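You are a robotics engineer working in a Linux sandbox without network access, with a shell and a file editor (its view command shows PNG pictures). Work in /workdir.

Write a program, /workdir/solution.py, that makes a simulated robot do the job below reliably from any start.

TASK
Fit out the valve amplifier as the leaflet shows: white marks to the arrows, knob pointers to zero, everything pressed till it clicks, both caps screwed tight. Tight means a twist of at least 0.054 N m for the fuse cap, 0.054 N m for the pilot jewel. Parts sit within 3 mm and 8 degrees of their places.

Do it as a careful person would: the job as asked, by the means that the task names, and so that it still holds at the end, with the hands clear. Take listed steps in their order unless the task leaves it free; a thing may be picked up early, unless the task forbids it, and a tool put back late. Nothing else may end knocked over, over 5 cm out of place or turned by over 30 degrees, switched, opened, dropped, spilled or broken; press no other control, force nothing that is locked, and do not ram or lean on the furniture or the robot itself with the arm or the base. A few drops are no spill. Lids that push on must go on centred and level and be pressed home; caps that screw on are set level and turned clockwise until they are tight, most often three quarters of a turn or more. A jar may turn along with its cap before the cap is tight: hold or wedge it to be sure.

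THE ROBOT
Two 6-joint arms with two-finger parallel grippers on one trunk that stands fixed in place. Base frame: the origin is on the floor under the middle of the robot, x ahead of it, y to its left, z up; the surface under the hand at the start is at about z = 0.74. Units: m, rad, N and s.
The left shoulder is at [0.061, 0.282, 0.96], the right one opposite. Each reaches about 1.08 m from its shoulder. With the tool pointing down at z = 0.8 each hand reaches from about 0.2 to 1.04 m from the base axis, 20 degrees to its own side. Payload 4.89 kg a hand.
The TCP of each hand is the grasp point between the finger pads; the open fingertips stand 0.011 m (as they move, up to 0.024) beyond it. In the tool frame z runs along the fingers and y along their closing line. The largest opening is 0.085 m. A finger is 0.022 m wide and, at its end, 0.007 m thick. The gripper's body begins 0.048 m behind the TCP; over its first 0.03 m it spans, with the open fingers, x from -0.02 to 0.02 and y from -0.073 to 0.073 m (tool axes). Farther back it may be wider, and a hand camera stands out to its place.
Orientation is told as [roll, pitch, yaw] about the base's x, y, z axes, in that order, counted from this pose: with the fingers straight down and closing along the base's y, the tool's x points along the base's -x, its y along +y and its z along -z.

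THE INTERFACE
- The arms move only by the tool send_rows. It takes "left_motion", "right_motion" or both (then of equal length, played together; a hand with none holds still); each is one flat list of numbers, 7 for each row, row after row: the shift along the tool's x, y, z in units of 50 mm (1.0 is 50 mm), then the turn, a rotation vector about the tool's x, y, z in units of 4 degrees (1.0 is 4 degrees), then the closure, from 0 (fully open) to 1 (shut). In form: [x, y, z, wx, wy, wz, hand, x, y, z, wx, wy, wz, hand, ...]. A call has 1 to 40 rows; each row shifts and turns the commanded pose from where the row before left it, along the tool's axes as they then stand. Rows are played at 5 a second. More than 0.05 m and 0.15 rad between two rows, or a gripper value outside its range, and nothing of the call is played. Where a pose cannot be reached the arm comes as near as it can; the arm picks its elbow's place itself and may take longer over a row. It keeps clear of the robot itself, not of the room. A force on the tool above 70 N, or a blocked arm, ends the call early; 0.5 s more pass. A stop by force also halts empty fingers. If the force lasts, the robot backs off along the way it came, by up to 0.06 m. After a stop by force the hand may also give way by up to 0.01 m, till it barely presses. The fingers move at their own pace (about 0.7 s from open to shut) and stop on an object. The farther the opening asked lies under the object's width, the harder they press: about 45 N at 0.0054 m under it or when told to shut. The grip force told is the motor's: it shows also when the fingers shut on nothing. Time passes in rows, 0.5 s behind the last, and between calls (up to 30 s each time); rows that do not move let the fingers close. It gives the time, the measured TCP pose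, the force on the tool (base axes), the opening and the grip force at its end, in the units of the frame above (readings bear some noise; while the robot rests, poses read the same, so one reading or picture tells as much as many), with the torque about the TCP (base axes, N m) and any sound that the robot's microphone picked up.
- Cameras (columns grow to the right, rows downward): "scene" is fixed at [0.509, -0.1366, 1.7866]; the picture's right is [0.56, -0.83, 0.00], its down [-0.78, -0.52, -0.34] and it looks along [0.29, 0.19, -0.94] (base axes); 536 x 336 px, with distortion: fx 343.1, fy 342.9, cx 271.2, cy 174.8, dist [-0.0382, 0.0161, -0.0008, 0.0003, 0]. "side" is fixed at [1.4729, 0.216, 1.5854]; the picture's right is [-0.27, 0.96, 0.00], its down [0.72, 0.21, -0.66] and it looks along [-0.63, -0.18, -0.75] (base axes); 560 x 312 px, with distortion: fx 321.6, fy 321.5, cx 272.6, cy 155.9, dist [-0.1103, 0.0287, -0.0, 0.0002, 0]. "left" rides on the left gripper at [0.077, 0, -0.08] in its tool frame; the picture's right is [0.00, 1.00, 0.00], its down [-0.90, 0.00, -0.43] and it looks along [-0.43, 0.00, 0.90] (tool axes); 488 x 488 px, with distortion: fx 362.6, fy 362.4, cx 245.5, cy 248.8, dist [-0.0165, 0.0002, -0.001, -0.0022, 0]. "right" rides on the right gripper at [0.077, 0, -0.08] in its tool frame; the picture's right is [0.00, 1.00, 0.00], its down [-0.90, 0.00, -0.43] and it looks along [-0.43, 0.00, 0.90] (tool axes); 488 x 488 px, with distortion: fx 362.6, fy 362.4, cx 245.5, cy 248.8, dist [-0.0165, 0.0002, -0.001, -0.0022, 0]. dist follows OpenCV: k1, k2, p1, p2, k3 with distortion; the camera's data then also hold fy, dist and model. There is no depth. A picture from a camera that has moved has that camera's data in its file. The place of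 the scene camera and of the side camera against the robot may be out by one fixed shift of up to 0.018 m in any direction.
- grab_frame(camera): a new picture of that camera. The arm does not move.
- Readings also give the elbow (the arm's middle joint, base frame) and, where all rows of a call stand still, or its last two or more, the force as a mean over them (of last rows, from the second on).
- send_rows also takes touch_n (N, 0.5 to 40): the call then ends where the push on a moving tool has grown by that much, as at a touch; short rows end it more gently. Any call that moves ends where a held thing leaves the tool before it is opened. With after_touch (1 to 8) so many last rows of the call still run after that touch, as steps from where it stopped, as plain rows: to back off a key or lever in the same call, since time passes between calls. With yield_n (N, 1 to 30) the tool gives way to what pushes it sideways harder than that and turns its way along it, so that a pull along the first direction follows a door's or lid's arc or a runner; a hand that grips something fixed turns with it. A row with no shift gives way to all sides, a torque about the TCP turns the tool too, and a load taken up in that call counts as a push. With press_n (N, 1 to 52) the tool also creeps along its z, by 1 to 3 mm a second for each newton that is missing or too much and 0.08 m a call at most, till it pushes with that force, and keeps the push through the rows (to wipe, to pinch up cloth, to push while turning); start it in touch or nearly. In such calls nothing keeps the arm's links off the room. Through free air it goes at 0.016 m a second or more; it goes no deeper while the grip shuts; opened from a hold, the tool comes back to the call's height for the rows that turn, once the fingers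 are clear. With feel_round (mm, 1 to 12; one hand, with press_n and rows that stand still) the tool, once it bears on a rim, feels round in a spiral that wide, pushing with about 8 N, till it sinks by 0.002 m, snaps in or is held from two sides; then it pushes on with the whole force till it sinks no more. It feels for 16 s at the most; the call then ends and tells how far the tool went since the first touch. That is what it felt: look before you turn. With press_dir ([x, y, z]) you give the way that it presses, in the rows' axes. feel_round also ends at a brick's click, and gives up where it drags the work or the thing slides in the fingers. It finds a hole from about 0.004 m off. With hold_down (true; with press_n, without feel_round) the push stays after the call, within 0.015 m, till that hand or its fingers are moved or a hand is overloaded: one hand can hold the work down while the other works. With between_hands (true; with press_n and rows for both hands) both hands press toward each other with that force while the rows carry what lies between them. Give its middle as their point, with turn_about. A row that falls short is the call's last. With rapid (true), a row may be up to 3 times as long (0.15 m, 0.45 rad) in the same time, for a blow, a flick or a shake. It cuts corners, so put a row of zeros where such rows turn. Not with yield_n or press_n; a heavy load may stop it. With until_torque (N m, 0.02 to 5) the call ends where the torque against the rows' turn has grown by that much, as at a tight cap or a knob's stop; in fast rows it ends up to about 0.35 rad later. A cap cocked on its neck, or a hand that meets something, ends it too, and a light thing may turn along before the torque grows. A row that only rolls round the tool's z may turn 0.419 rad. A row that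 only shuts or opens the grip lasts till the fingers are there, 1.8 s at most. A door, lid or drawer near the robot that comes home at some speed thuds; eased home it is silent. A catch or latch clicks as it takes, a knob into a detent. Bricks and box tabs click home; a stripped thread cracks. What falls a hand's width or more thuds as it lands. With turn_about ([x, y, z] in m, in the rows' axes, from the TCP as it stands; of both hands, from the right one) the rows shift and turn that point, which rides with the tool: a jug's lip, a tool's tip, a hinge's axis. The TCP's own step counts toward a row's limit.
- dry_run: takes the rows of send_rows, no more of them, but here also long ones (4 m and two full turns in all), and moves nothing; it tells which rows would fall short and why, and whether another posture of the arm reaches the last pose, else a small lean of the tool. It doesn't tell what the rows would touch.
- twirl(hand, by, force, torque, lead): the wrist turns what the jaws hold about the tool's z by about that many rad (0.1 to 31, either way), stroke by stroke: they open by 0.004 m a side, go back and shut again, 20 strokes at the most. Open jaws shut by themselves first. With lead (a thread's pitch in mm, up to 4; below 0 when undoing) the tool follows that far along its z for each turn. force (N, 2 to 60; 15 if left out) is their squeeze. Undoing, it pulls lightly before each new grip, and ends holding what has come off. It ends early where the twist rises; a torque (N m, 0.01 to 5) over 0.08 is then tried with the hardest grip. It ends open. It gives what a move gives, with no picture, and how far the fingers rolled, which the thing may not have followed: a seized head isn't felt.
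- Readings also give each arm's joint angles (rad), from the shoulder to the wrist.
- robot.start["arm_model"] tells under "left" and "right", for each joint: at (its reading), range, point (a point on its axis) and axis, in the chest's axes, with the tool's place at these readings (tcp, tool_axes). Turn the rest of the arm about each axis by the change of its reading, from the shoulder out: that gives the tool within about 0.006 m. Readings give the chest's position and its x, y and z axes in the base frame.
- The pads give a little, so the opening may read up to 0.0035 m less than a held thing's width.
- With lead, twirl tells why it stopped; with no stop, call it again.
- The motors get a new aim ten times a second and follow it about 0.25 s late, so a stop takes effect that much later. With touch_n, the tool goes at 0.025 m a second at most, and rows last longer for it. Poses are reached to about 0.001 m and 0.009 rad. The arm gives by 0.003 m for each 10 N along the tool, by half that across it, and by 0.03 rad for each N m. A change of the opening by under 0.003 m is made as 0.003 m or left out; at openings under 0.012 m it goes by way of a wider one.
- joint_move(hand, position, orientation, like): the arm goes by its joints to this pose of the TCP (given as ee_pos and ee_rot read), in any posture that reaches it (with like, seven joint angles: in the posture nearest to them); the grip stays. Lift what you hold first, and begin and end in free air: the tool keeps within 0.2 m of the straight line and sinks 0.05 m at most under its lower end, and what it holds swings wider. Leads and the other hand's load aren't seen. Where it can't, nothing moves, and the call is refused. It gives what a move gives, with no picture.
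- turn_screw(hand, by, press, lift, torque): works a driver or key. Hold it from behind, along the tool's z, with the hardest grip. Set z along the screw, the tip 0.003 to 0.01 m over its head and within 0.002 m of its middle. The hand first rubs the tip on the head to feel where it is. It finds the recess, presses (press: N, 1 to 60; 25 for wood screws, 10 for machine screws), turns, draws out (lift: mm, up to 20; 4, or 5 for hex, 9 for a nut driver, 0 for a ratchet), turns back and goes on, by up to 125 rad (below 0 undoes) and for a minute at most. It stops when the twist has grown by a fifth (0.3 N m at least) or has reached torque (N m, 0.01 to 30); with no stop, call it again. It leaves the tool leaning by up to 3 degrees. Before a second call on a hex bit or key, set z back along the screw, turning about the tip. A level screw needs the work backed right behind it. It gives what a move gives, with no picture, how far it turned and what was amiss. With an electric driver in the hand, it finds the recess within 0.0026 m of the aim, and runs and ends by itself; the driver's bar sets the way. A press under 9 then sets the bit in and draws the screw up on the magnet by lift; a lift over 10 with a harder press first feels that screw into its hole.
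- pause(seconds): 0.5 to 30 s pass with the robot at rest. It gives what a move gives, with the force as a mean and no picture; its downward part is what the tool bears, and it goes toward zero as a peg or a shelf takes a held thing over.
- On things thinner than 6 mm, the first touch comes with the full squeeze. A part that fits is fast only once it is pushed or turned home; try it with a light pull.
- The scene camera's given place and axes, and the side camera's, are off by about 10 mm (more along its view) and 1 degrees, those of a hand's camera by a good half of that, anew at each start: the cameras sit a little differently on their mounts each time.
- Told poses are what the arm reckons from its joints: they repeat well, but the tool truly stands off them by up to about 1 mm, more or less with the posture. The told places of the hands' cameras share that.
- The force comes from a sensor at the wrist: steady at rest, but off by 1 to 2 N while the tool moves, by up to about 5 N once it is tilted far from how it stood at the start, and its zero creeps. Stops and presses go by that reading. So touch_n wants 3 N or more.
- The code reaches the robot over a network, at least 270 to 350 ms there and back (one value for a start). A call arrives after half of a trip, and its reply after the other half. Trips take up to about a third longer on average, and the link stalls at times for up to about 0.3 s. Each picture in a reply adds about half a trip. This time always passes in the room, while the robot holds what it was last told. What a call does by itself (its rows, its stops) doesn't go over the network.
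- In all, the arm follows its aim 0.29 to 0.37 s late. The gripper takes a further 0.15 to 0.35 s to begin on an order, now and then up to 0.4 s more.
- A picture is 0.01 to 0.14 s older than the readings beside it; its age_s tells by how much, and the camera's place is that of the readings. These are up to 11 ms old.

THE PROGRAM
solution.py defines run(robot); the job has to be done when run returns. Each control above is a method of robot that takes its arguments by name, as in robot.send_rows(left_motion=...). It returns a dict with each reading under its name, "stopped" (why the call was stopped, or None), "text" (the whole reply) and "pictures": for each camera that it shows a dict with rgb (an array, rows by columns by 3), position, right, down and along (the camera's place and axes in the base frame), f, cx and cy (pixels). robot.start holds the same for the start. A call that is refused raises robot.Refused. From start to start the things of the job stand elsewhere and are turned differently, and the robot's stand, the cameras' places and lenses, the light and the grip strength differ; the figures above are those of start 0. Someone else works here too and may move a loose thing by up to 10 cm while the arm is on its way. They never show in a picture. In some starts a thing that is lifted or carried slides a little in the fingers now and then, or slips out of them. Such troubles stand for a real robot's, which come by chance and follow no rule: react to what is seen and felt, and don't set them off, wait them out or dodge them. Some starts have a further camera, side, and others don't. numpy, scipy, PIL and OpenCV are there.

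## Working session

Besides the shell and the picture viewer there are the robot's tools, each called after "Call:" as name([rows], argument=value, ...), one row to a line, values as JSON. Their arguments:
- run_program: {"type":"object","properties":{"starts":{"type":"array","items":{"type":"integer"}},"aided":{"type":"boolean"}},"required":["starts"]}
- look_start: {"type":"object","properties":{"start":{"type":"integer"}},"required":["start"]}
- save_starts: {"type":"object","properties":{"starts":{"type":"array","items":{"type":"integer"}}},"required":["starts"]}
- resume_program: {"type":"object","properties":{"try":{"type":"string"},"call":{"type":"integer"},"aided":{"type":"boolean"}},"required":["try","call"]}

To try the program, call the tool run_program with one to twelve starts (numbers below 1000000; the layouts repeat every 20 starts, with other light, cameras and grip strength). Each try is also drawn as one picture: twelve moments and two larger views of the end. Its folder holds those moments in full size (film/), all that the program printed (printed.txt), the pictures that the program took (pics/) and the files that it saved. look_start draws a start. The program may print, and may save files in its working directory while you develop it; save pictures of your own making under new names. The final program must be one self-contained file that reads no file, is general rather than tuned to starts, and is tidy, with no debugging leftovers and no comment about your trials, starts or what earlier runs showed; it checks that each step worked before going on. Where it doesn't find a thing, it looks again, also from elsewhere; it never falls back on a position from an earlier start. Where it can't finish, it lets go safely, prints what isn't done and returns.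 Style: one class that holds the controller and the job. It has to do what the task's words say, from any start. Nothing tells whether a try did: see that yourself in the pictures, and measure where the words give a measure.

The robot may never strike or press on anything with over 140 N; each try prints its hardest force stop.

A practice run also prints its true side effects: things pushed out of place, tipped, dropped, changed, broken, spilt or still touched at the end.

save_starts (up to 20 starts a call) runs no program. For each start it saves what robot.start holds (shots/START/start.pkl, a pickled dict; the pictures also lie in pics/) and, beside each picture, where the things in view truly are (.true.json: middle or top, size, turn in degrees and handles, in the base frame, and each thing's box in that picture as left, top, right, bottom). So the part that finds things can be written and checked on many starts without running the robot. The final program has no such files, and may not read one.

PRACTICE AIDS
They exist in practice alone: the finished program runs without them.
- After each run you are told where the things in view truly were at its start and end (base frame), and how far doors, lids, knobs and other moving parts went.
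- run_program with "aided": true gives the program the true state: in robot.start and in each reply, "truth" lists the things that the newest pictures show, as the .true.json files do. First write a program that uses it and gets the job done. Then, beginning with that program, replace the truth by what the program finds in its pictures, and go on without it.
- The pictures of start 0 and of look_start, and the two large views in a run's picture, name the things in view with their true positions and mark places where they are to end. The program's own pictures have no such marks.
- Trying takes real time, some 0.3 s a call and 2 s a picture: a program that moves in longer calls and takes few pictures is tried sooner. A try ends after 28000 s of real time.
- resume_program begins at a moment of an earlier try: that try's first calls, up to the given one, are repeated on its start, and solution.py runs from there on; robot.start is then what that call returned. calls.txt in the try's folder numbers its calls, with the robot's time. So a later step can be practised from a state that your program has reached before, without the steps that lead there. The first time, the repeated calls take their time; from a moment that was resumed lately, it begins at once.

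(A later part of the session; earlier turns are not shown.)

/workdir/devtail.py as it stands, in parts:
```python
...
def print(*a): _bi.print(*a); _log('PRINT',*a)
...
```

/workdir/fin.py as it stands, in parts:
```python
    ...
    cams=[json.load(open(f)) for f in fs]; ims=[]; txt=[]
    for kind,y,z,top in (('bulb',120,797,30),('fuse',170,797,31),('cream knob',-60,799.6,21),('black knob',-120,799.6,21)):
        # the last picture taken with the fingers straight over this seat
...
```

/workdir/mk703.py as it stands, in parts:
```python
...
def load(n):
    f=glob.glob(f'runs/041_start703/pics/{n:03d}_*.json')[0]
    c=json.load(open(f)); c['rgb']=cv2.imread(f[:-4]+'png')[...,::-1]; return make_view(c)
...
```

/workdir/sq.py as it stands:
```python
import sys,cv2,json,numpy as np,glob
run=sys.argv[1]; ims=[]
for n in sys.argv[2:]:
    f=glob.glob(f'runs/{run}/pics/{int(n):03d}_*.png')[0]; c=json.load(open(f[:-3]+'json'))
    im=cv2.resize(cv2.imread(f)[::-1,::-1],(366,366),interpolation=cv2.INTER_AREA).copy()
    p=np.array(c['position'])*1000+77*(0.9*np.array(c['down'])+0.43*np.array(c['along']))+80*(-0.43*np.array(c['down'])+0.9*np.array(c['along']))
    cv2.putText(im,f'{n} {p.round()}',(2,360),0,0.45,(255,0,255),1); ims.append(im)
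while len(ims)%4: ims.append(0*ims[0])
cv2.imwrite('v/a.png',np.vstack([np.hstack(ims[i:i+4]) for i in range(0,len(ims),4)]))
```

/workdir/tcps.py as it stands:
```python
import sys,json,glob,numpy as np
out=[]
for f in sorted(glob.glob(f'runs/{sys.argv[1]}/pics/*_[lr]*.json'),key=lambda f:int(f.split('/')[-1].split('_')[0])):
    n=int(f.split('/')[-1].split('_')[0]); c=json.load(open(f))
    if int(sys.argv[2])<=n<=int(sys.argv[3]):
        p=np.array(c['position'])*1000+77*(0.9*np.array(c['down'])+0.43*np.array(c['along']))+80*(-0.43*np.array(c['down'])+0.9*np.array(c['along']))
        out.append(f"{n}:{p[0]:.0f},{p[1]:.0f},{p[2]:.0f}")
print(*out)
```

```bash
cd /workdir && OMP_NUM_THREADS=1 python fin.py 047 808 809 810 811 812 813 814 815
```

```text
808 cream knob 149 (n=123) black knob 149 (n=135)
809 cream knob 150 (n=137) black knob 150 (n=182)
810 cream knob 150 (n=147) black knob 150 (n=164)
811 cream knob 149 (n=140) black knob 151 (n=161)
812 cream knob 150 (n=126) black knob 148 (n=134)
813 cream knob 149 (n=117) black knob 150 (n=168)
814 cream knob 149 (n=133) black knob 149 (n=149)
815 cream knob 149 (n=107) black knob 149 (n=141)
```

View /workdir/v/a.png

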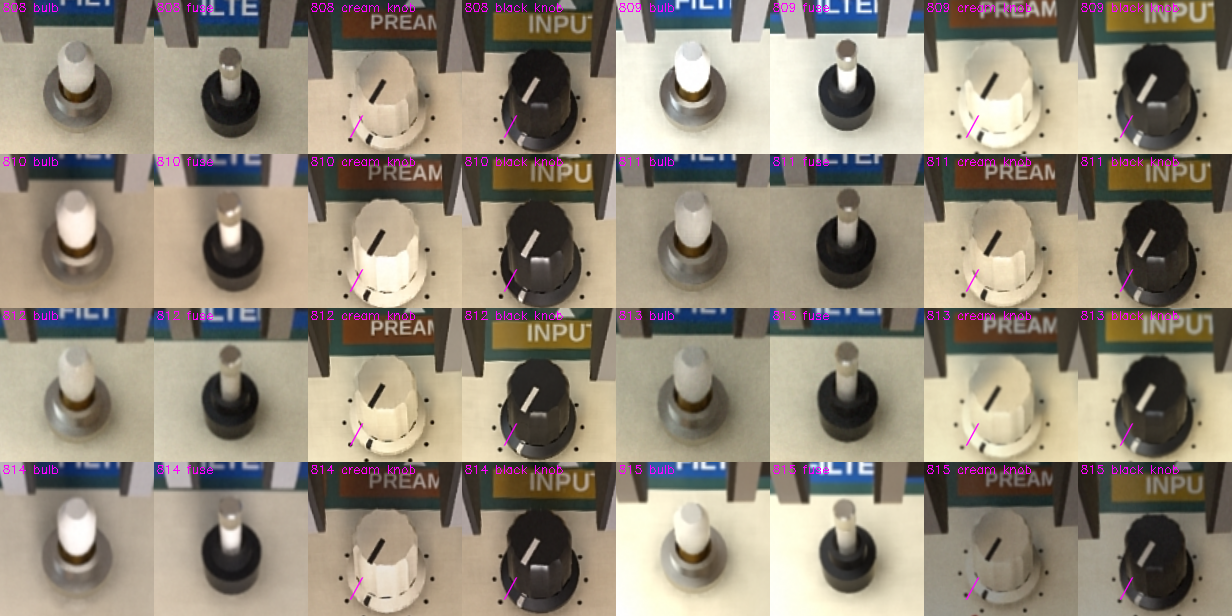

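```bash
cd /workdir && sed -i "s/('cream knob',-60,799.6,21),/('cream knob',0,799.6,21),('cream knob',-60,799.6,21),/" fin.py && OMP_NUM_THREADS=1 python fin.py 047 808 809 810 811 812 813 814 815; cmp solution.py final_v5.py
```

```text
808 cream knob 150 (n=127) cream knob 149 (n=123) black knob 149 (n=135)
809 cream knob 151 (n=139) cream knob 150 (n=137) black knob 150 (n=182)
810 cream knob 149 (n=148) cream knob 150 (n=147) black knob 150 (n=164)
811 cream knob 150 (n=144) cream knob 149 (n=140) black knob 151 (n=161)
812 cream knob 149 (n=129) cream knob 150 (n=126) black knob 148 (n=134)
813 cream knob 149 (n=124) cream knob 149 (n=117) black knob 150 (n=168)
814 cream knob 149 (n=135) cream knob 149 (n=133) black knob 149 (n=149)
815 cream knob 149 (n=115) cream knob 149 (n=107) black knob 149 (n=141)
```

Call:
run_program(starts=[816,817,818,819,820,821,822,823])

```text
start 816: the program ran to its end; ended at 1267 s after 611 calls; force stops 0; side effects: none; picture: runs/048_start816/film.png
truly, at the start (base frame, m): mains fuse middle [0.758, 0.335, 0.765], turned -90.0 degrees; rectifier valve middle [0.925, 0.405, 0.802], turned -75.0 degrees; power valve middle [0.925, 0.265, 0.802], turned -75.0 degrees; power valve middle [0.925, 0.335, 0.802], turned -89.0 degrees; can capacitor middle [0.84, 0.265, 0.787], turned -101.0 degrees; can capacitor middle [0.84, 0.405, 0.787], turned -112.0 degrees; input transformer middle [0.84, 0.335, 0.78], turned -96.0 degrees; preamp valve middle [0.925, -0.225, 0.791], turned -95.0 degrees; preamp valve middle [0.925, -0.295, 0.791], turned -113.0 degrees; preamp valve middle [0.925, -0.365, 0.791], turned -113.0 degrees; valve shield middle [0.84, -0.225, 0.791], turned -90.0 degrees;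 valve shield middle [0.84, -0.295, 0.791], turned -90.0 degrees; valve shield middle [0.84, -0.365, 0.791], turned -90.0 degrees; pilot bulb middle [0.758, 0.265, 0.763], turned -90.0 degrees; fuse cap middle [0.69, 0.37, 0.762], turned -90.0 degrees; pilot jewel middle [0.69, 0.3, 0.764], turned -90.0 degrees
truly, at the end (base frame, m): rectifier valve middle [0.918, 0.075, 0.849], turned -91.0 degrees; power valve middle [0.917, -0.05, 0.848], turned -90.0 degrees; power valve middle [0.917, 0.012, 0.848], turned -90.0 degrees; can capacitor middle [0.837, 0.11, 0.833], turned -91.0 degrees; can capacitor middle [0.836, 0.17, 0.833], turned -91.0 degrees; input transformer middle [0.837, -0.13, 0.827], turned -91.0 degrees; preamp valve middle [0.837, 0.05, 0.837], turned -89.0 degrees; preamp valve middle [0.837, -0.01, 0.837], turned -89.0 degrees; preamp valve middle [0.837, -0.07, 0.837], turned -89.0 degrees; valve shield middle [0.837, 0.05, 0.84], turned -90.0 degrees; valve shield middle [0.837, -0.01, 0.84], turned -90.0 degrees; valve shield middle [0.837, -0.07, 0.84], turned -89.0 degrees; fuse cap middle [0.769, 0.17, 0.821], turned -90.0 degrees; pilot jewel middle [0.769, 0.12, 0.817], turned -89.0 degrees; red pointer knob middle [0.769, 0.06, 0.81], turned -90.0 degrees; cream pointer knob middle [0.769, 0.0, 0.81], turned -90.0 degrees
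The amplifier is fitted out.

start 817: the program ran to its end; ended at 1287 s after 621 calls; force stops 0; side effects: none; picture: runs/048_start817/film.png
truly, at the start (base frame, m): mains fuse middle [0.758, 0.335, 0.765], turned -90.0 degrees; rectifier valve middle [0.925, 0.405, 0.802], turned -75.0 degrees; power valve middle [0.925, 0.265, 0.802], turned -75.0 degrees; power valve middle [0.925, 0.335, 0.802], turned -89.0 degrees; can capacitor middle [0.84, 0.265, 0.787], turned -101.0 degrees; can capacitor middle [0.84, 0.405, 0.787], turned -112.0 degrees; input transformer middle [0.84, 0.335, 0.78], turned -96.0 degrees; preamp valve middle [0.925, -0.225, 0.791], turned -95.0 degrees; preamp valve middle [0.925, -0.295, 0.791], turned -113.0 degrees; preamp valve middle [0.925, -0.365, 0.791], turned -113.0 degrees; valve shield middle [0.84, -0.225, 0.791], turned -90.0 degrees; valve shield middle [0.84, -0.295, 0.791], turned -90.0 degrees; valve shield middle [0.84, -0.365, 0.791], turned -90.0 degrees; pilot bulb middle [0.758, 0.265, 0.763], turned -90.0 degrees; fuse cap middle [0.69, 0.37, 0.762], turned -90.0 degrees; pilot jewel middle [0.69, 0.3, 0.764], turned -90.0 degrees
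truly, at the end (base frame, m): rectifier valve middle [0.918, 0.075, 0.849], turned -91.0 degrees; power valve middle [0.919, -0.05, 0.849], turned -91.0 degrees; power valve middle [0.917, 0.012, 0.848], turned -91.0 degrees; can capacitor middle [0.839, 0.11, 0.835], turned -88.0 degrees; can capacitor middle [0.837, 0.17, 0.833], turned -91.0 degrees; input transformer middle [0.837, -0.13, 0.827], turned -93.0 degrees; preamp valve middle [0.837, 0.05, 0.837], turned -89.0 degrees; preamp valve middle [0.837, -0.01, 0.837], turned -89.0 degrees; preamp valve middle [0.837, -0.07, 0.837], turned -90.0 degrees; valve shield middle [0.837, 0.05, 0.84], turned -90.0 degrees; valve shield middle [0.837, -0.01, 0.84], turned -90.0 degrees; valve shield middle [0.837, -0.07, 0.84], turned -90.0 degrees; fuse cap middle [0.769, 0.17, 0.821], turned -90.0 degrees; pilot jewel middle [0.769, 0.12, 0.817], turned -90.0 degrees; red pointer knob middle [0.769, 0.06, 0.81], turned -90.0 degrees; cream pointer knob middle [0.769, 0.0, 0.81], turned -90.0 degrees
The amplifier is fitted out.

start 818: the program ran to its end; ended at 1390 s after 640 calls; force stops 0; side effects: none; picture: runs/048_start818/film.png
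truly, at the start (base frame, m): mains fuse middle [0.758, 0.335, 0.765], turned -90.0 degrees; rectifier valve middle [0.925, 0.405, 0.802], turned -75.0 degrees; power valve middle [0.925, 0.265, 0.802], turned -75.0 degrees; power valve middle [0.925, 0.335, 0.802], turned -89.0 degrees; can capacitor middle [0.84, 0.265, 0.787], turned -101.0 degrees; can capacitor middle [0.84, 0.405, 0.787], turned -112.0 degrees; input transformer middle [0.84, 0.335, 0.78], turned -96.0 degrees; preamp valve middle [0.925, -0.225, 0.791], turned -95.0 degrees; preamp valve middle [0.925, -0.295, 0.791], turned -113.0 degrees; preamp valve middle [0.925, -0.365, 0.791], turned -113.0 degrees; valve shield middle [0.84, -0.225, 0.791], turned -90.0 degrees; valve shield middle [0.84, -0.295, 0.791], turned -90.0 degrees; valve shield middle [0.84, -0.365, 0.791], turned -90.0 degrees; pilot bulb middle [0.758, 0.265, 0.763], turned -90.0 degrees; fuse cap middle [0.69, 0.37, 0.762], turned -90.0 degrees; pilot jewel middle [0.69, 0.3, 0.764], turned -90.0 degrees
truly, at the end (base frame, m): rectifier valve middle [0.917, 0.075, 0.848], turned -90.0 degrees; power valve middle [0.917, -0.05, 0.849], turned -91.0 degrees; power valve middle [0.917, 0.012, 0.848], turned -89.0 degrees; can capacitor middle [0.837, 0.11, 0.833], turned -92.0 degrees; can capacitor middle [0.837, 0.17, 0.833], turned -88.0 degrees; input transformer middle [0.837, -0.13, 0.827], turned -90.0 degrees; preamp valve middle [0.838, 0.05, 0.837], turned -89.0 degrees; preamp valve middle [0.837, -0.01, 0.837], turned -90.0 degrees; preamp valve middle [0.837, -0.07, 0.837], turned -91.0 degrees; valve shield middle [0.837, 0.05, 0.84], turned -90.0 degrees; valve shield middle [0.837, -0.01, 0.84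], turned -90.0 degrees; valve shield middle [0.837, -0.07, 0.84], turned -90.0 degrees; fuse cap middle [0.769, 0.17, 0.821], turned -90.0 degrees; pilot jewel middle [0.769, 0.12, 0.817], turned -90.0 degrees; red pointer knob middle [0.769, 0.06, 0.81], turned -90.0 degrees; cream pointer knob middle [0.769, 0.0, 0.81], turned -91.0 degrees
Setback: the black knob is no longer where it was.
The amplifier is fitted out.

start 819: the program ran to its end; ended at 1255 s after 606 calls; force stops 0; side effects: none; picture: runs/048_start819/film.png
truly, at the start (base frame, m): mains fuse middle [0.758, 0.335, 0.765], turned -90.0 degrees; rectifier valve middle [0.925, 0.405, 0.802], turned -75.0 degrees; power valve middle [0.925, 0.265, 0.802], turned -75.0 degrees; power valve middle [0.925, 0.335, 0.802], turned -89.0 degrees; can capacitor middle [0.84, 0.265, 0.787], turned -101.0 degrees; can capacitor middle [0.84, 0.405, 0.787], turned -112.0 degrees; input transformer middle [0.84, 0.335, 0.78], turned -96.0 degrees; preamp valve middle [0.925, -0.225, 0.791], turned -95.0 degrees; preamp valve middle [0.925, -0.295, 0.791], turned -113.0 degrees; preamp valve middle [0.925, -0.365, 0.791], turned -113.0 degrees; valve shield middle [0.84, -0.225, 0.791], turned -90.0 degrees; valve shield middle [0.84, -0.295, 0.791], turned -90.0 degrees; valve shield middle [0.84, -0.365, 0.791], turned -90.0 degrees; pilot bulb middle [0.758, 0.265, 0.763], turned -90.0 degrees; fuse cap middle [0.69, 0.37, 0.762], turned -90.0 degrees; pilot jewel middle [0.69, 0.3, 0.764], turned -90.0 degrees
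truly, at the end (base frame, m): rectifier valve middle [0.917, 0.075, 0.848], turned -91.0 degrees; power valve middle [0.917, -0.05, 0.848], turned -90.0 degrees; power valve middle [0.917, 0.012, 0.848], turned -90.0 degrees; can capacitor middle [0.838, 0.11, 0.834], turned -91.0 degrees; can capacitor middle [0.838, 0.17, 0.834], turned -91.0 degrees; input transformer middle [0.837, -0.13, 0.827], turned -91.0 degrees; preamp valve middle [0.837, 0.05, 0.837], turned -88.0 degrees; preamp valve middle [0.837, -0.01, 0.837], turned -88.0 degrees; preamp valve middle [0.837, -0.07, 0.837], turned -88.0 degrees; valve shield middle [0.837, 0.05, 0.84], turned -90.0 degrees; valve shield middle [0.837, -0.01, 0.84], turned -89.0 degrees; valve shield middle [0.837, -0.07, 0.84], turned -89.0 degrees; fuse cap middle [0.769, 0.17, 0.821], turned -90.0 degrees; pilot jewel middle [0.769, 0.12, 0.817], turned -90.0 degrees; red pointer knob middle [0.769, 0.06, 0.81], turned -91.0 degrees; cream pointer knob middle [0.769, 0.0, 0.81], turned -91.0 degrees
The amplifier is fitted out.

start 820: the program ran to its end; ended at 1306 s after 640 calls; force stops 0; side effects: none; picture: runs/048_start820/film.png
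truly, at the start (base frame, m): mains fuse middle [0.758, 0.335, 0.765], turned -90.0 degrees; rectifier valve middle [0.925, 0.405, 0.802], turned -75.0 degrees; power valve middle [0.925, 0.265, 0.802], turned -75.0 degrees; power valve middle [0.925, 0.335, 0.802], turned -89.0 degrees; can capacitor middle [0.84, 0.265, 0.787], turned -101.0 degrees; can capacitor middle [0.84, 0.405, 0.787], turned -112.0 degrees; input transformer middle [0.84, 0.335, 0.78], turned -96.0 degrees; preamp valve middle [0.925, -0.225, 0.791], turned -95.0 degrees; preamp valve middle [0.925, -0.295, 0.791], turned -113.0 degrees; preamp valve middle [0.925, -0.365, 0.791], turned -113.0 degrees; valve shield middle [0.84, -0.225, 0.791], turned -90.0 degrees; valve shield middle [0.84, -0.295, 0.791], turned -90.0 degrees; valve shield middle [0.84, -0.365, 0.791], turned -90.0 degrees; pilot bulb middle [0.758, 0.265, 0.763], turned -90.0 degrees; fuse cap middle [0.69, 0.37, 0.762], turned -90.0 degrees; pilot jewel middle [0.69, 0.3, 0.764], turned -90.0 degrees
truly, at the end (base frame, m): rectifier valve middle [0.917, 0.075, 0.848], turned -90.0 degrees; power valve middle [0.917, -0.05, 0.848], turned -91.0 degrees; power valve middle [0.917, 0.012, 0.848], turned -89.0 degrees; can capacitor middle [0.838, 0.11, 0.834], turned -90.0 degrees; can capacitor middle [0.837, 0.17, 0.833], turned -88.0 degrees; input transformer middle [0.837, -0.13, 0.827], turned -89.0 degrees; preamp valve middle [0.838, 0.05, 0.837], turned -90.0 degrees; preamp valve middle [0.837, -0.01, 0.837], turned -91.0 degrees; preamp valve middle [0.837, -0.07, 0.837], turned -90.0 degrees; valve shield middle [0.837, 0.05, 0.84], turned -90.0 degrees; valve shield middle [0.837, -0.01, 0.84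], turned -90.0 degrees; valve shield middle [0.837, -0.07, 0.84], turned -90.0 degrees; fuse cap middle [0.769, 0.17, 0.821], turned -90.0 degrees; pilot jewel middle [0.769, 0.12, 0.817], turned -105.0 degrees; red pointer knob middle [0.769, 0.06, 0.81], turned -89.0 degrees; cream pointer knob middle [0.769, 0.0, 0.81], turned -89.0 degrees
The amplifier is fitted out.

start 821: the program ran to its end; ended at 1288 s after 614 calls; force stops 0; side effects: none; picture: runs/048_start821/film.png
truly, at the start (base frame, m): rectifier valve middle [0.925, 0.405, 0.802], turned -75.0 degrees; power valve middle [0.925, 0.265, 0.802], turned -75.0 degrees; power valve middle [0.925, 0.335, 0.802], turned -89.0 degrees; can capacitor middle [0.84, 0.265, 0.787], turned -101.0 degrees; can capacitor middle [0.84, 0.405, 0.787], turned -112.0 degrees; input transformer middle [0.84, 0.335, 0.78], turned -96.0 degrees; preamp valve middle [0.925, -0.225, 0.791], turned -95.0 degrees; preamp valve middle [0.925, -0.295, 0.791], turned -113.0 degrees; preamp valve middle [0.925, -0.365, 0.791], turned -113.0 degrees; valve shield middle [0.84, -0.225, 0.791], turned -90.0 degrees; valve shield middle [0.84, -0.295, 0.791], turned -90.0 degrees; valve shield middle [0.84, -0.365, 0.791], turned -90.0 degrees; pilot bulb middle [0.758, 0.265, 0.763], turned -90.0 degrees; fuse cap middle [0.69, 0.37, 0.762], turned -90.0 degrees; pilot jewel middle [0.69, 0.3, 0.764], turned -90.0 degrees; red pointer knob middle [0.76, -0.365, 0.759], turned -65.0 degrees
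truly, at the end (base frame, m): rectifier valve middle [0.918, 0.075, 0.849], turned -90.0 degrees; power valve middle [0.917, -0.05, 0.848], turned -90.0 degrees; power valve middle [0.917, 0.012, 0.848], turned -90.0 degrees; can capacitor middle [0.838, 0.11, 0.833], turned -91.0 degrees; can capacitor middle [0.838, 0.17, 0.834], turned -90.0 degrees; input transformer middle [0.837, -0.13, 0.827], turned -90.0 degrees; preamp valve middle [0.837, 0.05, 0.837], turned -89.0 degrees; preamp valve middle [0.837, -0.01, 0.837], turned -90.0 degrees; preamp valve middle [0.837, -0.07, 0.838], turned -90.0 degrees; valve shield middle [0.837, 0.05, 0.84], turned -90.0 degrees; valve shield middle [0.837, -0.01, 0.84], turned -90.0 degrees; valve shield middle [0.837, -0.07, 0.84], turned -90.0 degrees; fuse cap middle [0.769, 0.17, 0.821], turned -88.0 degrees; pilot jewel middle [0.769, 0.12, 0.817], turned -90.0 degrees; red pointer knob middle [0.769, 0.06, 0.81], turned -90.0 degrees; cream pointer knob middle [0.769, 0.0, 0.81], turned -90.0 degrees
The amplifier is fitted out.

start 822: the program ran to its end; ended at 5033 s after 2347 calls; force stops 0; side effects: none; picture: runs/048_start822/film.png
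truly, at the start (base frame, m): mains fuse middle [0.758, 0.335, 0.765], turned -90.0 degrees; rectifier valve middle [0.925, 0.405, 0.802], turned -75.0 degrees; power valve middle [0.925, 0.265, 0.802], turned -75.0 degrees; power valve middle [0.925, 0.335, 0.802], turned -89.0 degrees; can capacitor middle [0.84, 0.265, 0.787], turned -101.0 degrees; can capacitor middle [0.84, 0.405, 0.787], turned -112.0 degrees; input transformer middle [0.84, 0.335, 0.78], turned -96.0 degrees; preamp valve middle [0.925, -0.225, 0.791], turned -95.0 degrees; preamp valve middle [0.925, -0.295, 0.791], turned -113.0 degrees; preamp valve middle [0.925, -0.365, 0.791], turned -113.0 degrees; valve shield middle [0.84, -0.225, 0.791], turned -90.0 degrees; valve shield middle [0.84, -0.295, 0.791], turned -90.0 degrees; valve shield middle [0.84, -0.365, 0.791], turned -90.0 degrees; pilot bulb middle [0.758, 0.265, 0.763], turned -90.0 degrees; fuse cap middle [0.69, 0.37, 0.762], turned -90.0 degrees; pilot jewel middle [0.69, 0.3, 0.764], turned -90.0 degrees
truly, at the end (base frame, m): rectifier valve middle [0.917, 0.075, 0.848], turned -90.0 degrees; power valve middle [0.917, -0.05, 0.848], turned -89.0 degrees; power valve middle [0.916, 0.012, 0.849], turned -89.0 degrees; can capacitor middle [0.837, 0.109, 0.834], turned -90.0 degrees; can capacitor middle [0.837, 0.169, 0.833], turned -89.0 degrees; input transformer middle [0.837, -0.131, 0.827], turned -88.0 degrees; preamp valve middle [0.837, 0.049, 0.837], turned -89.0 degrees; preamp valve middle [0.837, -0.011, 0.837], turned -91.0 degrees; preamp valve middle [0.837, -0.071, 0.837], turned -90.0 degrees; valve shield middle [0.837, 0.049, 0.84], turned -90.0 degrees; valve shield middle [0.837, -0.011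, 0.84], turned -90.0 degrees; valve shield middle [0.837, -0.071, 0.84], turned -90.0 degrees; fuse cap middle [0.769, 0.169, 0.821], turned -90.0 degrees; pilot jewel middle [0.769, 0.119, 0.817], turned -90.0 degrees; red pointer knob middle [0.769, 0.059, 0.81], turned -91.0 degrees; cream pointer knob middle [0.769, -0.001, 0.81], turned -90.0 degrees
Setback: the cream knob is no longer where it was.
Setback: the fingers did not close on the cream knob.
Setback: the fingers did not close on the cream knob.
Setback: the fingers did not close on the cream knob.
Setback: the fingers did not close on the cream knob.
Setback: the cream knob lies where the hand can't get at it.
Setback: the fingers did not close on the cream knob.
Setback: the fingers did not close on the cream knob.
Setback: the fingers did not close on the cream knob.
Setback: the fingers did not close on the cream knob.
Setback: the cream knob lies where the hand can't get at it.
Setback: the fingers did not close on the cream knob.
The amplifier is fitted out.

start 823: the program ran to its end; ended at 1257 s after 597 calls; force stops 0; side effects: none; picture: runs/048_start823/film.png
truly, at the start (base frame, m): mains fuse middle [0.758, 0.335, 0.765], turned -90.0 degrees; rectifier valve middle [0.925, 0.405, 0.802], turned -75.0 degrees; power valve middle [0.925, 0.265, 0.802], turned -75.0 degrees; power valve middle [0.925, 0.335, 0.802], turned -89.0 degrees; can capacitor middle [0.84, 0.265, 0.787], turned -101.0 degrees; can capacitor middle [0.84, 0.405, 0.787], turned -112.0 degrees; input transformer middle [0.84, 0.335, 0.78], turned -96.0 degrees; preamp valve middle [0.925, -0.225, 0.791], turned -95.0 degrees; preamp valve middle [0.925, -0.295, 0.791], turned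 -113.0 degrees; preamp valve middle [0.925, -0.365, 0.791], turned -113.0 degrees; valve shield middle [0.84, -0.225, 0.791], turned -90.0 degrees; valve shield middle [0.84, -0.295, 0.791], turned -90.0 degrees; valve shield middle [0.84, -0.365, 0.791], turned -90.0 degrees; pilot bulb middle [0.758, 0.265, 0.763], turned -90.0 degrees; fuse cap middle [0.69, 0.37, 0.762], turned -90.0 degrees; pilot jewel middle [0.69, 0.3, 0.764], turned -90.0 degrees
truly, at the end (base frame, m): rectifier valve middle [0.918, 0.075, 0.849], turned -90.0 degrees; power valve middle [0.917, -0.05, 0.848], turned -90.0 degrees; power valve middle [0.917, 0.012, 0.848], turned -89.0 degrees; can capacitor middle [0.837, 0.11, 0.833], turned -89.0 degrees; can capacitor middle [0.836, 0.17, 0.833], turned -88.0 degrees; input transformer middle [0.837, -0.13, 0.827], turned -88.0 degrees; preamp valve middle [0.837, 0.05, 0.837], turned -89.0 degrees; preamp valve middle [0.837, -0.01, 0.837], turned -90.0 degrees; preamp valve middle [0.837, -0.07, 0.837], turned -89.0 degrees; valve shield middle [0.837, 0.05, 0.84], turned -90.0 degrees; valve shield middle [0.837, -0.01, 0.84], turned -90.0 degrees; valve shield middle [0.837, -0.07, 0.84], turned -90.0 degrees; fuse cap middle [0.769, 0.17, 0.821], turned -90.0 degrees; pilot jewel middle [0.769, 0.12, 0.817], turned -90.0 degrees; red pointer knob middle [0.769, 0.06, 0.81], turned -90.0 degrees; cream pointer knob middle [0.769, 0.0, 0.81], turned -87.0 degrees
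The amplifier is fitted out.
```

```bash
cd /workdir && OMP_NUM_THREADS=1 python fin.py 048 816 817 818 819 820 821 822 823; ls runs/048_start822/pics | wc -l
```

```text
816 cream knob 150 (n=144) cream knob 149 (n=150) black knob 148 (n=161)
817 cream knob 151 (n=149) cream knob 151 (n=152) black knob 150 (n=193)
818 cream knob 150 (n=138) cream knob 150 (n=136) black knob 151 (n=150)
819 cream knob 149 (n=114) cream knob 149 (n=109) black knob 153 (n=147)
820 cream knob 151 (n=100) cream knob 150 (n=99) black knob 149 (n=142)
821 cream knob 150 (n=114) cream knob 149 (n=109) black knob 149 (n=154)
822 cream knob 150 (n=134) cream knob 150 (n=135) black knob 150 (n=154)
823 cream knob 154 (n=108) cream knob 150 (n=121) black knob 150 (n=182)
1550
```

View /workdir/v/a.png

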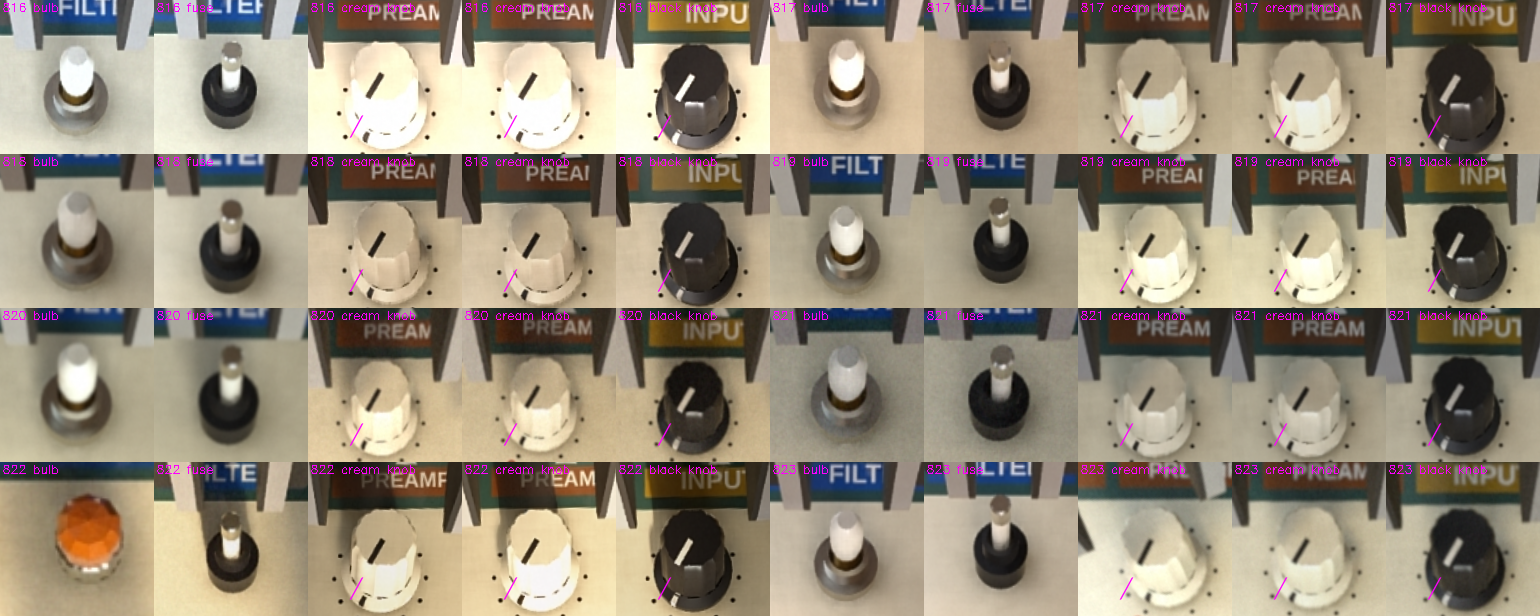

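View /workdir/runs/048_start822/film.png

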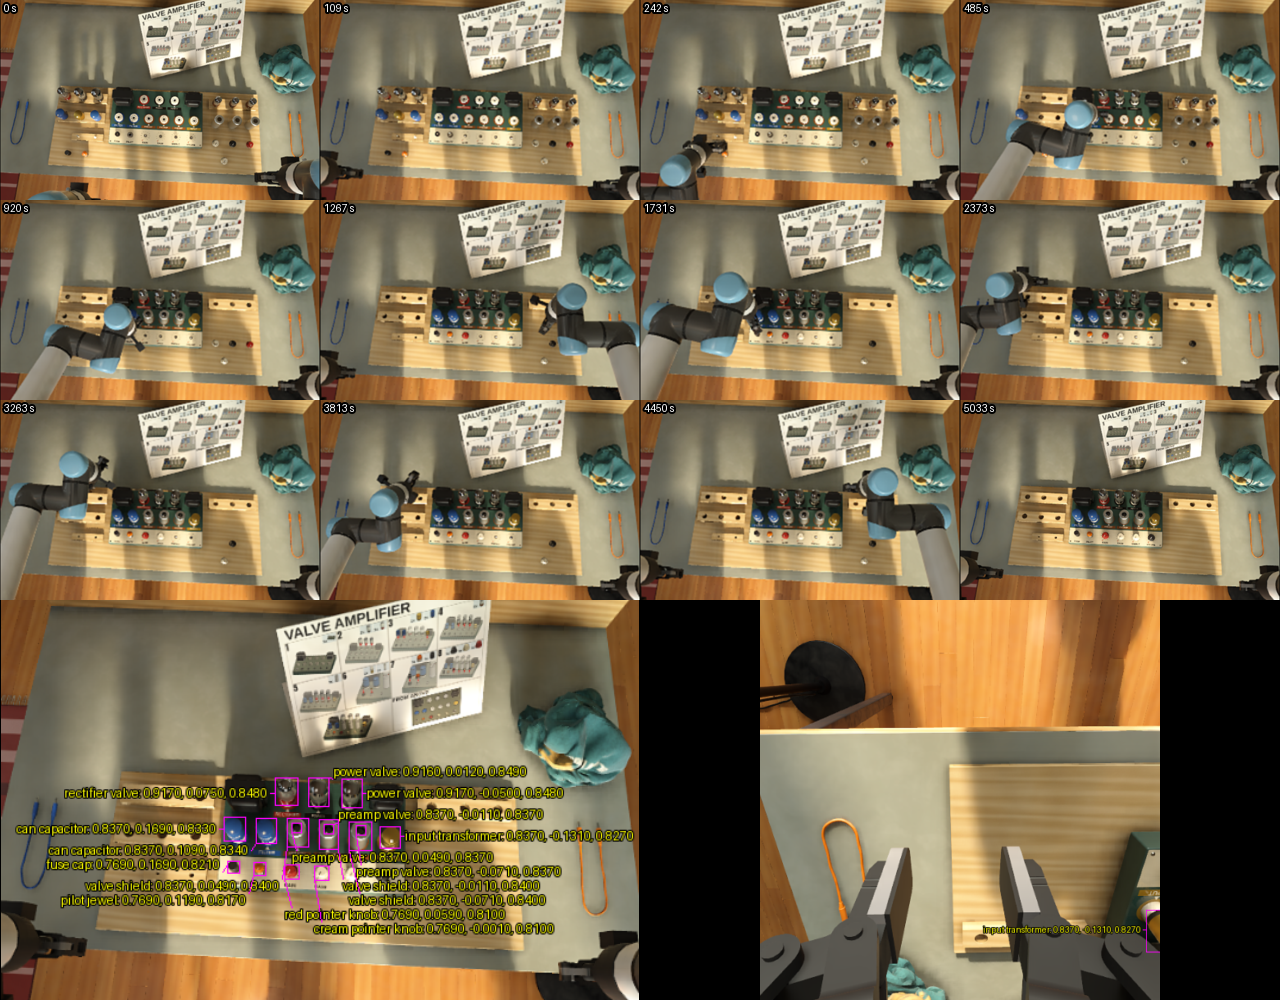

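```bash
cd /workdir && python - <<'E'
import json,glob,numpy as np
calls=[l.split() for l in open('runs/048_start822/calls.txt')]
grabs=[(int(c[0]),float(c[1])) for c in calls if c[-1]=='grab_frame']
fs=sorted((f for f in glob.glob('runs/048_start822/pics/*.json') if not f.split('/')[-1].startswith('000')),key=lambda f:int(f.split('/')[-1].split('_')[0]))
out=[];last=None
for f,(k,t) in zip(fs,grabs):
    n=int(f.split('/')[-1].split('_')[0]); c=json.load(open(f))
    if not 900<t<2150 and not 4150<t<4900: continue
    p=np.array(c['position'])*1000; a=np.array(c['along']); d=(p[2]-770)/-a[2]; q=p+d*a
    key=(f[-9],)+tuple((q[:2]/30).round())
    if last is None or np.linalg.norm(q-last)>25 or abs(d-ld)>70: out.append(f"{n}{'L' if 'left' in f else 'R'}@{t:.0f}:{q[0]:.0f},{q[1]:.0f},d{d:.0f}")
    last,ld=q,d
print(*out)
E
```

```text
521L@977:775,124,d193 526L@984:672,370,d137 534L@995:781,171,d206 573R@1151:744,-371,d139 582R@1164:774,59,d190 593R@1188:743,-229,d137 598R@1196:834,19,d305 600R@1200:805,30,d292 611R@1219:830,-311,d315 623R@1249:819,-261,d186 638R@1279:841,-82,d315 651R@1314:1014,-227,d218 655R@1322:1009,-219,d257 662R@1336:1040,-215,d183 674R@1360:1026,-212,d165 677R@1365:1041,-222,d252 692L@1394:840,119,d313 709L@1430:1057,1,d282 713L@1437:1056,263,d194 727L@1467:1060,268,d288 745L@1499:831,348,d313 757L@1530:1010,366,d182 770L@1558:1005,339,d170 787L@1590:1003,273,d250 793L@1601:1009,272,d174 806R@1628:815,-262,d140 817R@1642:775,-2,d189 839L@1694:832,21,d302 841L@1698:803,32,d288 851L@1717:840,118,d313 865L@1751:1020,262,d255 873L@1765:1026,262,d180 883L@1785:831,349,d314 897L@1818:1008,366,d179 911L@1845:1003,272,d213 955L@1936:831,21,d301 957L@1939:803,32,d288 968L@1960:840,119,d313 981L@1996:1049,268,d189 999L@2029:1021,262,d264 1006L@2042:1024,263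,d187 1015L@2061:829,350,d312 1028L@2094:1008,366,d181 1041L@2122:1002,271,d246 1050L@2136:1008,270,d171 2010L@4156:831,21,d301 2012L@4160:803,32,d288 2022L@4179:838,120,d312 2035L@4213:1017,262,d256 2041L@4225:1021,262,d180 2058L@4257:1027,267,d171 2067L@4276:833,349,d316 2080L@4307:1008,364,d179 2094L@4335:1005,274,d212 2113L@4370:1020,371,d156 2129R@4404:841,-81,d316 2143R@4440:1013,-227,d178 2150R@4450:1007,-219,d256 2157R@4464:1041,-223,d251 2170R@4489:1027,-213,d166 2173R@4494:1042,-222,d253 2188R@4522:830,-311,d316 2201R@4553:1009,-290,d181 2213R@4580:1004,-363,d168 2229R@4612:1046,-217,d185 2231R@4615:1052,-221,d269 2251L@4654:919,148,d313 2267L@4694:1002,227,d167 2270L@4698:995,238,d245 2277L@4714:920,409,d313 2290L@4745:738,149,d312 2302L@4779:738,409,d312 2317R@4813:919,-113,d313 2331R@4848:1145,-270,d278 2340L@4866:830,619,d313
```

```bash
cd /workdir && python sq.py 048_start822 593 611 616 651 662 674 713 757 793 806 817 521
```

```text
Traceback (most recent call last):
  File "/workdir/sq.py", line 4, in <module>
    f=glob.glob(f'runs/{run}/pics/{int(n):03d}_*.png')[0]; c=json.load(open(f[:-3]+'json'))
      ~~~~~~~~~~~~~~~~~~~~~~~~~~~~~~~~~~~~~~~~~~~~~~~~^^^
IndexError: list index out of range
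```

View /workdir/v/a.png

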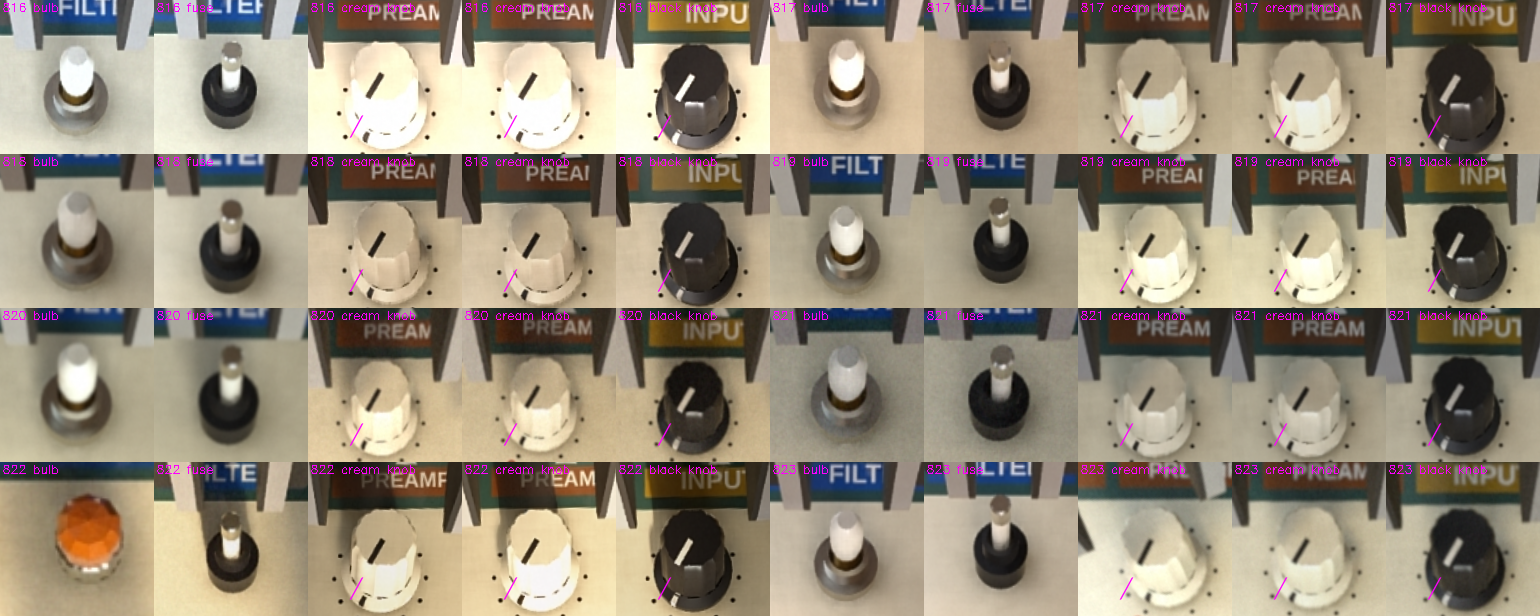

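```bash
cd /workdir && python sq.py 048_start822 593 611 623 662 713 793 806 521 && python tcps.py 048_start822 570 640;  python tcps.py 048_start822 4000 4000; python tcps.py 048_start822 2340 2700 | tr ' ' '\n' | tail -32 | tr '\n' ' '
```

```text
573:760,-366,815 576:761,-366,781 582:769,59,861 589:770,59,862 593:761,-226,814 598:702,18,925 600:780,-12,954 602:815,-11,953 605:763,19,954 607:780,49,954 609:775,49,953 611:690,-312,930 613:791,-357,970 615:843,-356,969 617:766,-311,971 619:791,-266,970 621:843,-266,969 623:780,-261,848 626:826,-270,862 628:836,-269,862 630:822,-261,861 632:827,-253,862 635:836,-254,862 638:701,-81,930 640:802,-127,970

2340:692,619,929 2342:793,575,969 2344:844,574,969 2346:767,619,969 2348:793,664,968 2350:844,664,969 2356:600,-112,931 2358:702,-156,970 2360:754,-157,970 2362:676,-111,971 2364:702,-66,971 2366:754,-66,971 2368:640,-261,848 2372:685,-269,861 2374:695,-269,860 2376:681,-262,860 2379:686,-253,861 2381:695,-253,861 2384:691,-261,816 2387:691,-261,781 2393:771,-61,860 2401:771,-61,863 2406:761,-296,815 2409:761,-296,780 2415:769,-120,860 2422:771,-121,862 
```

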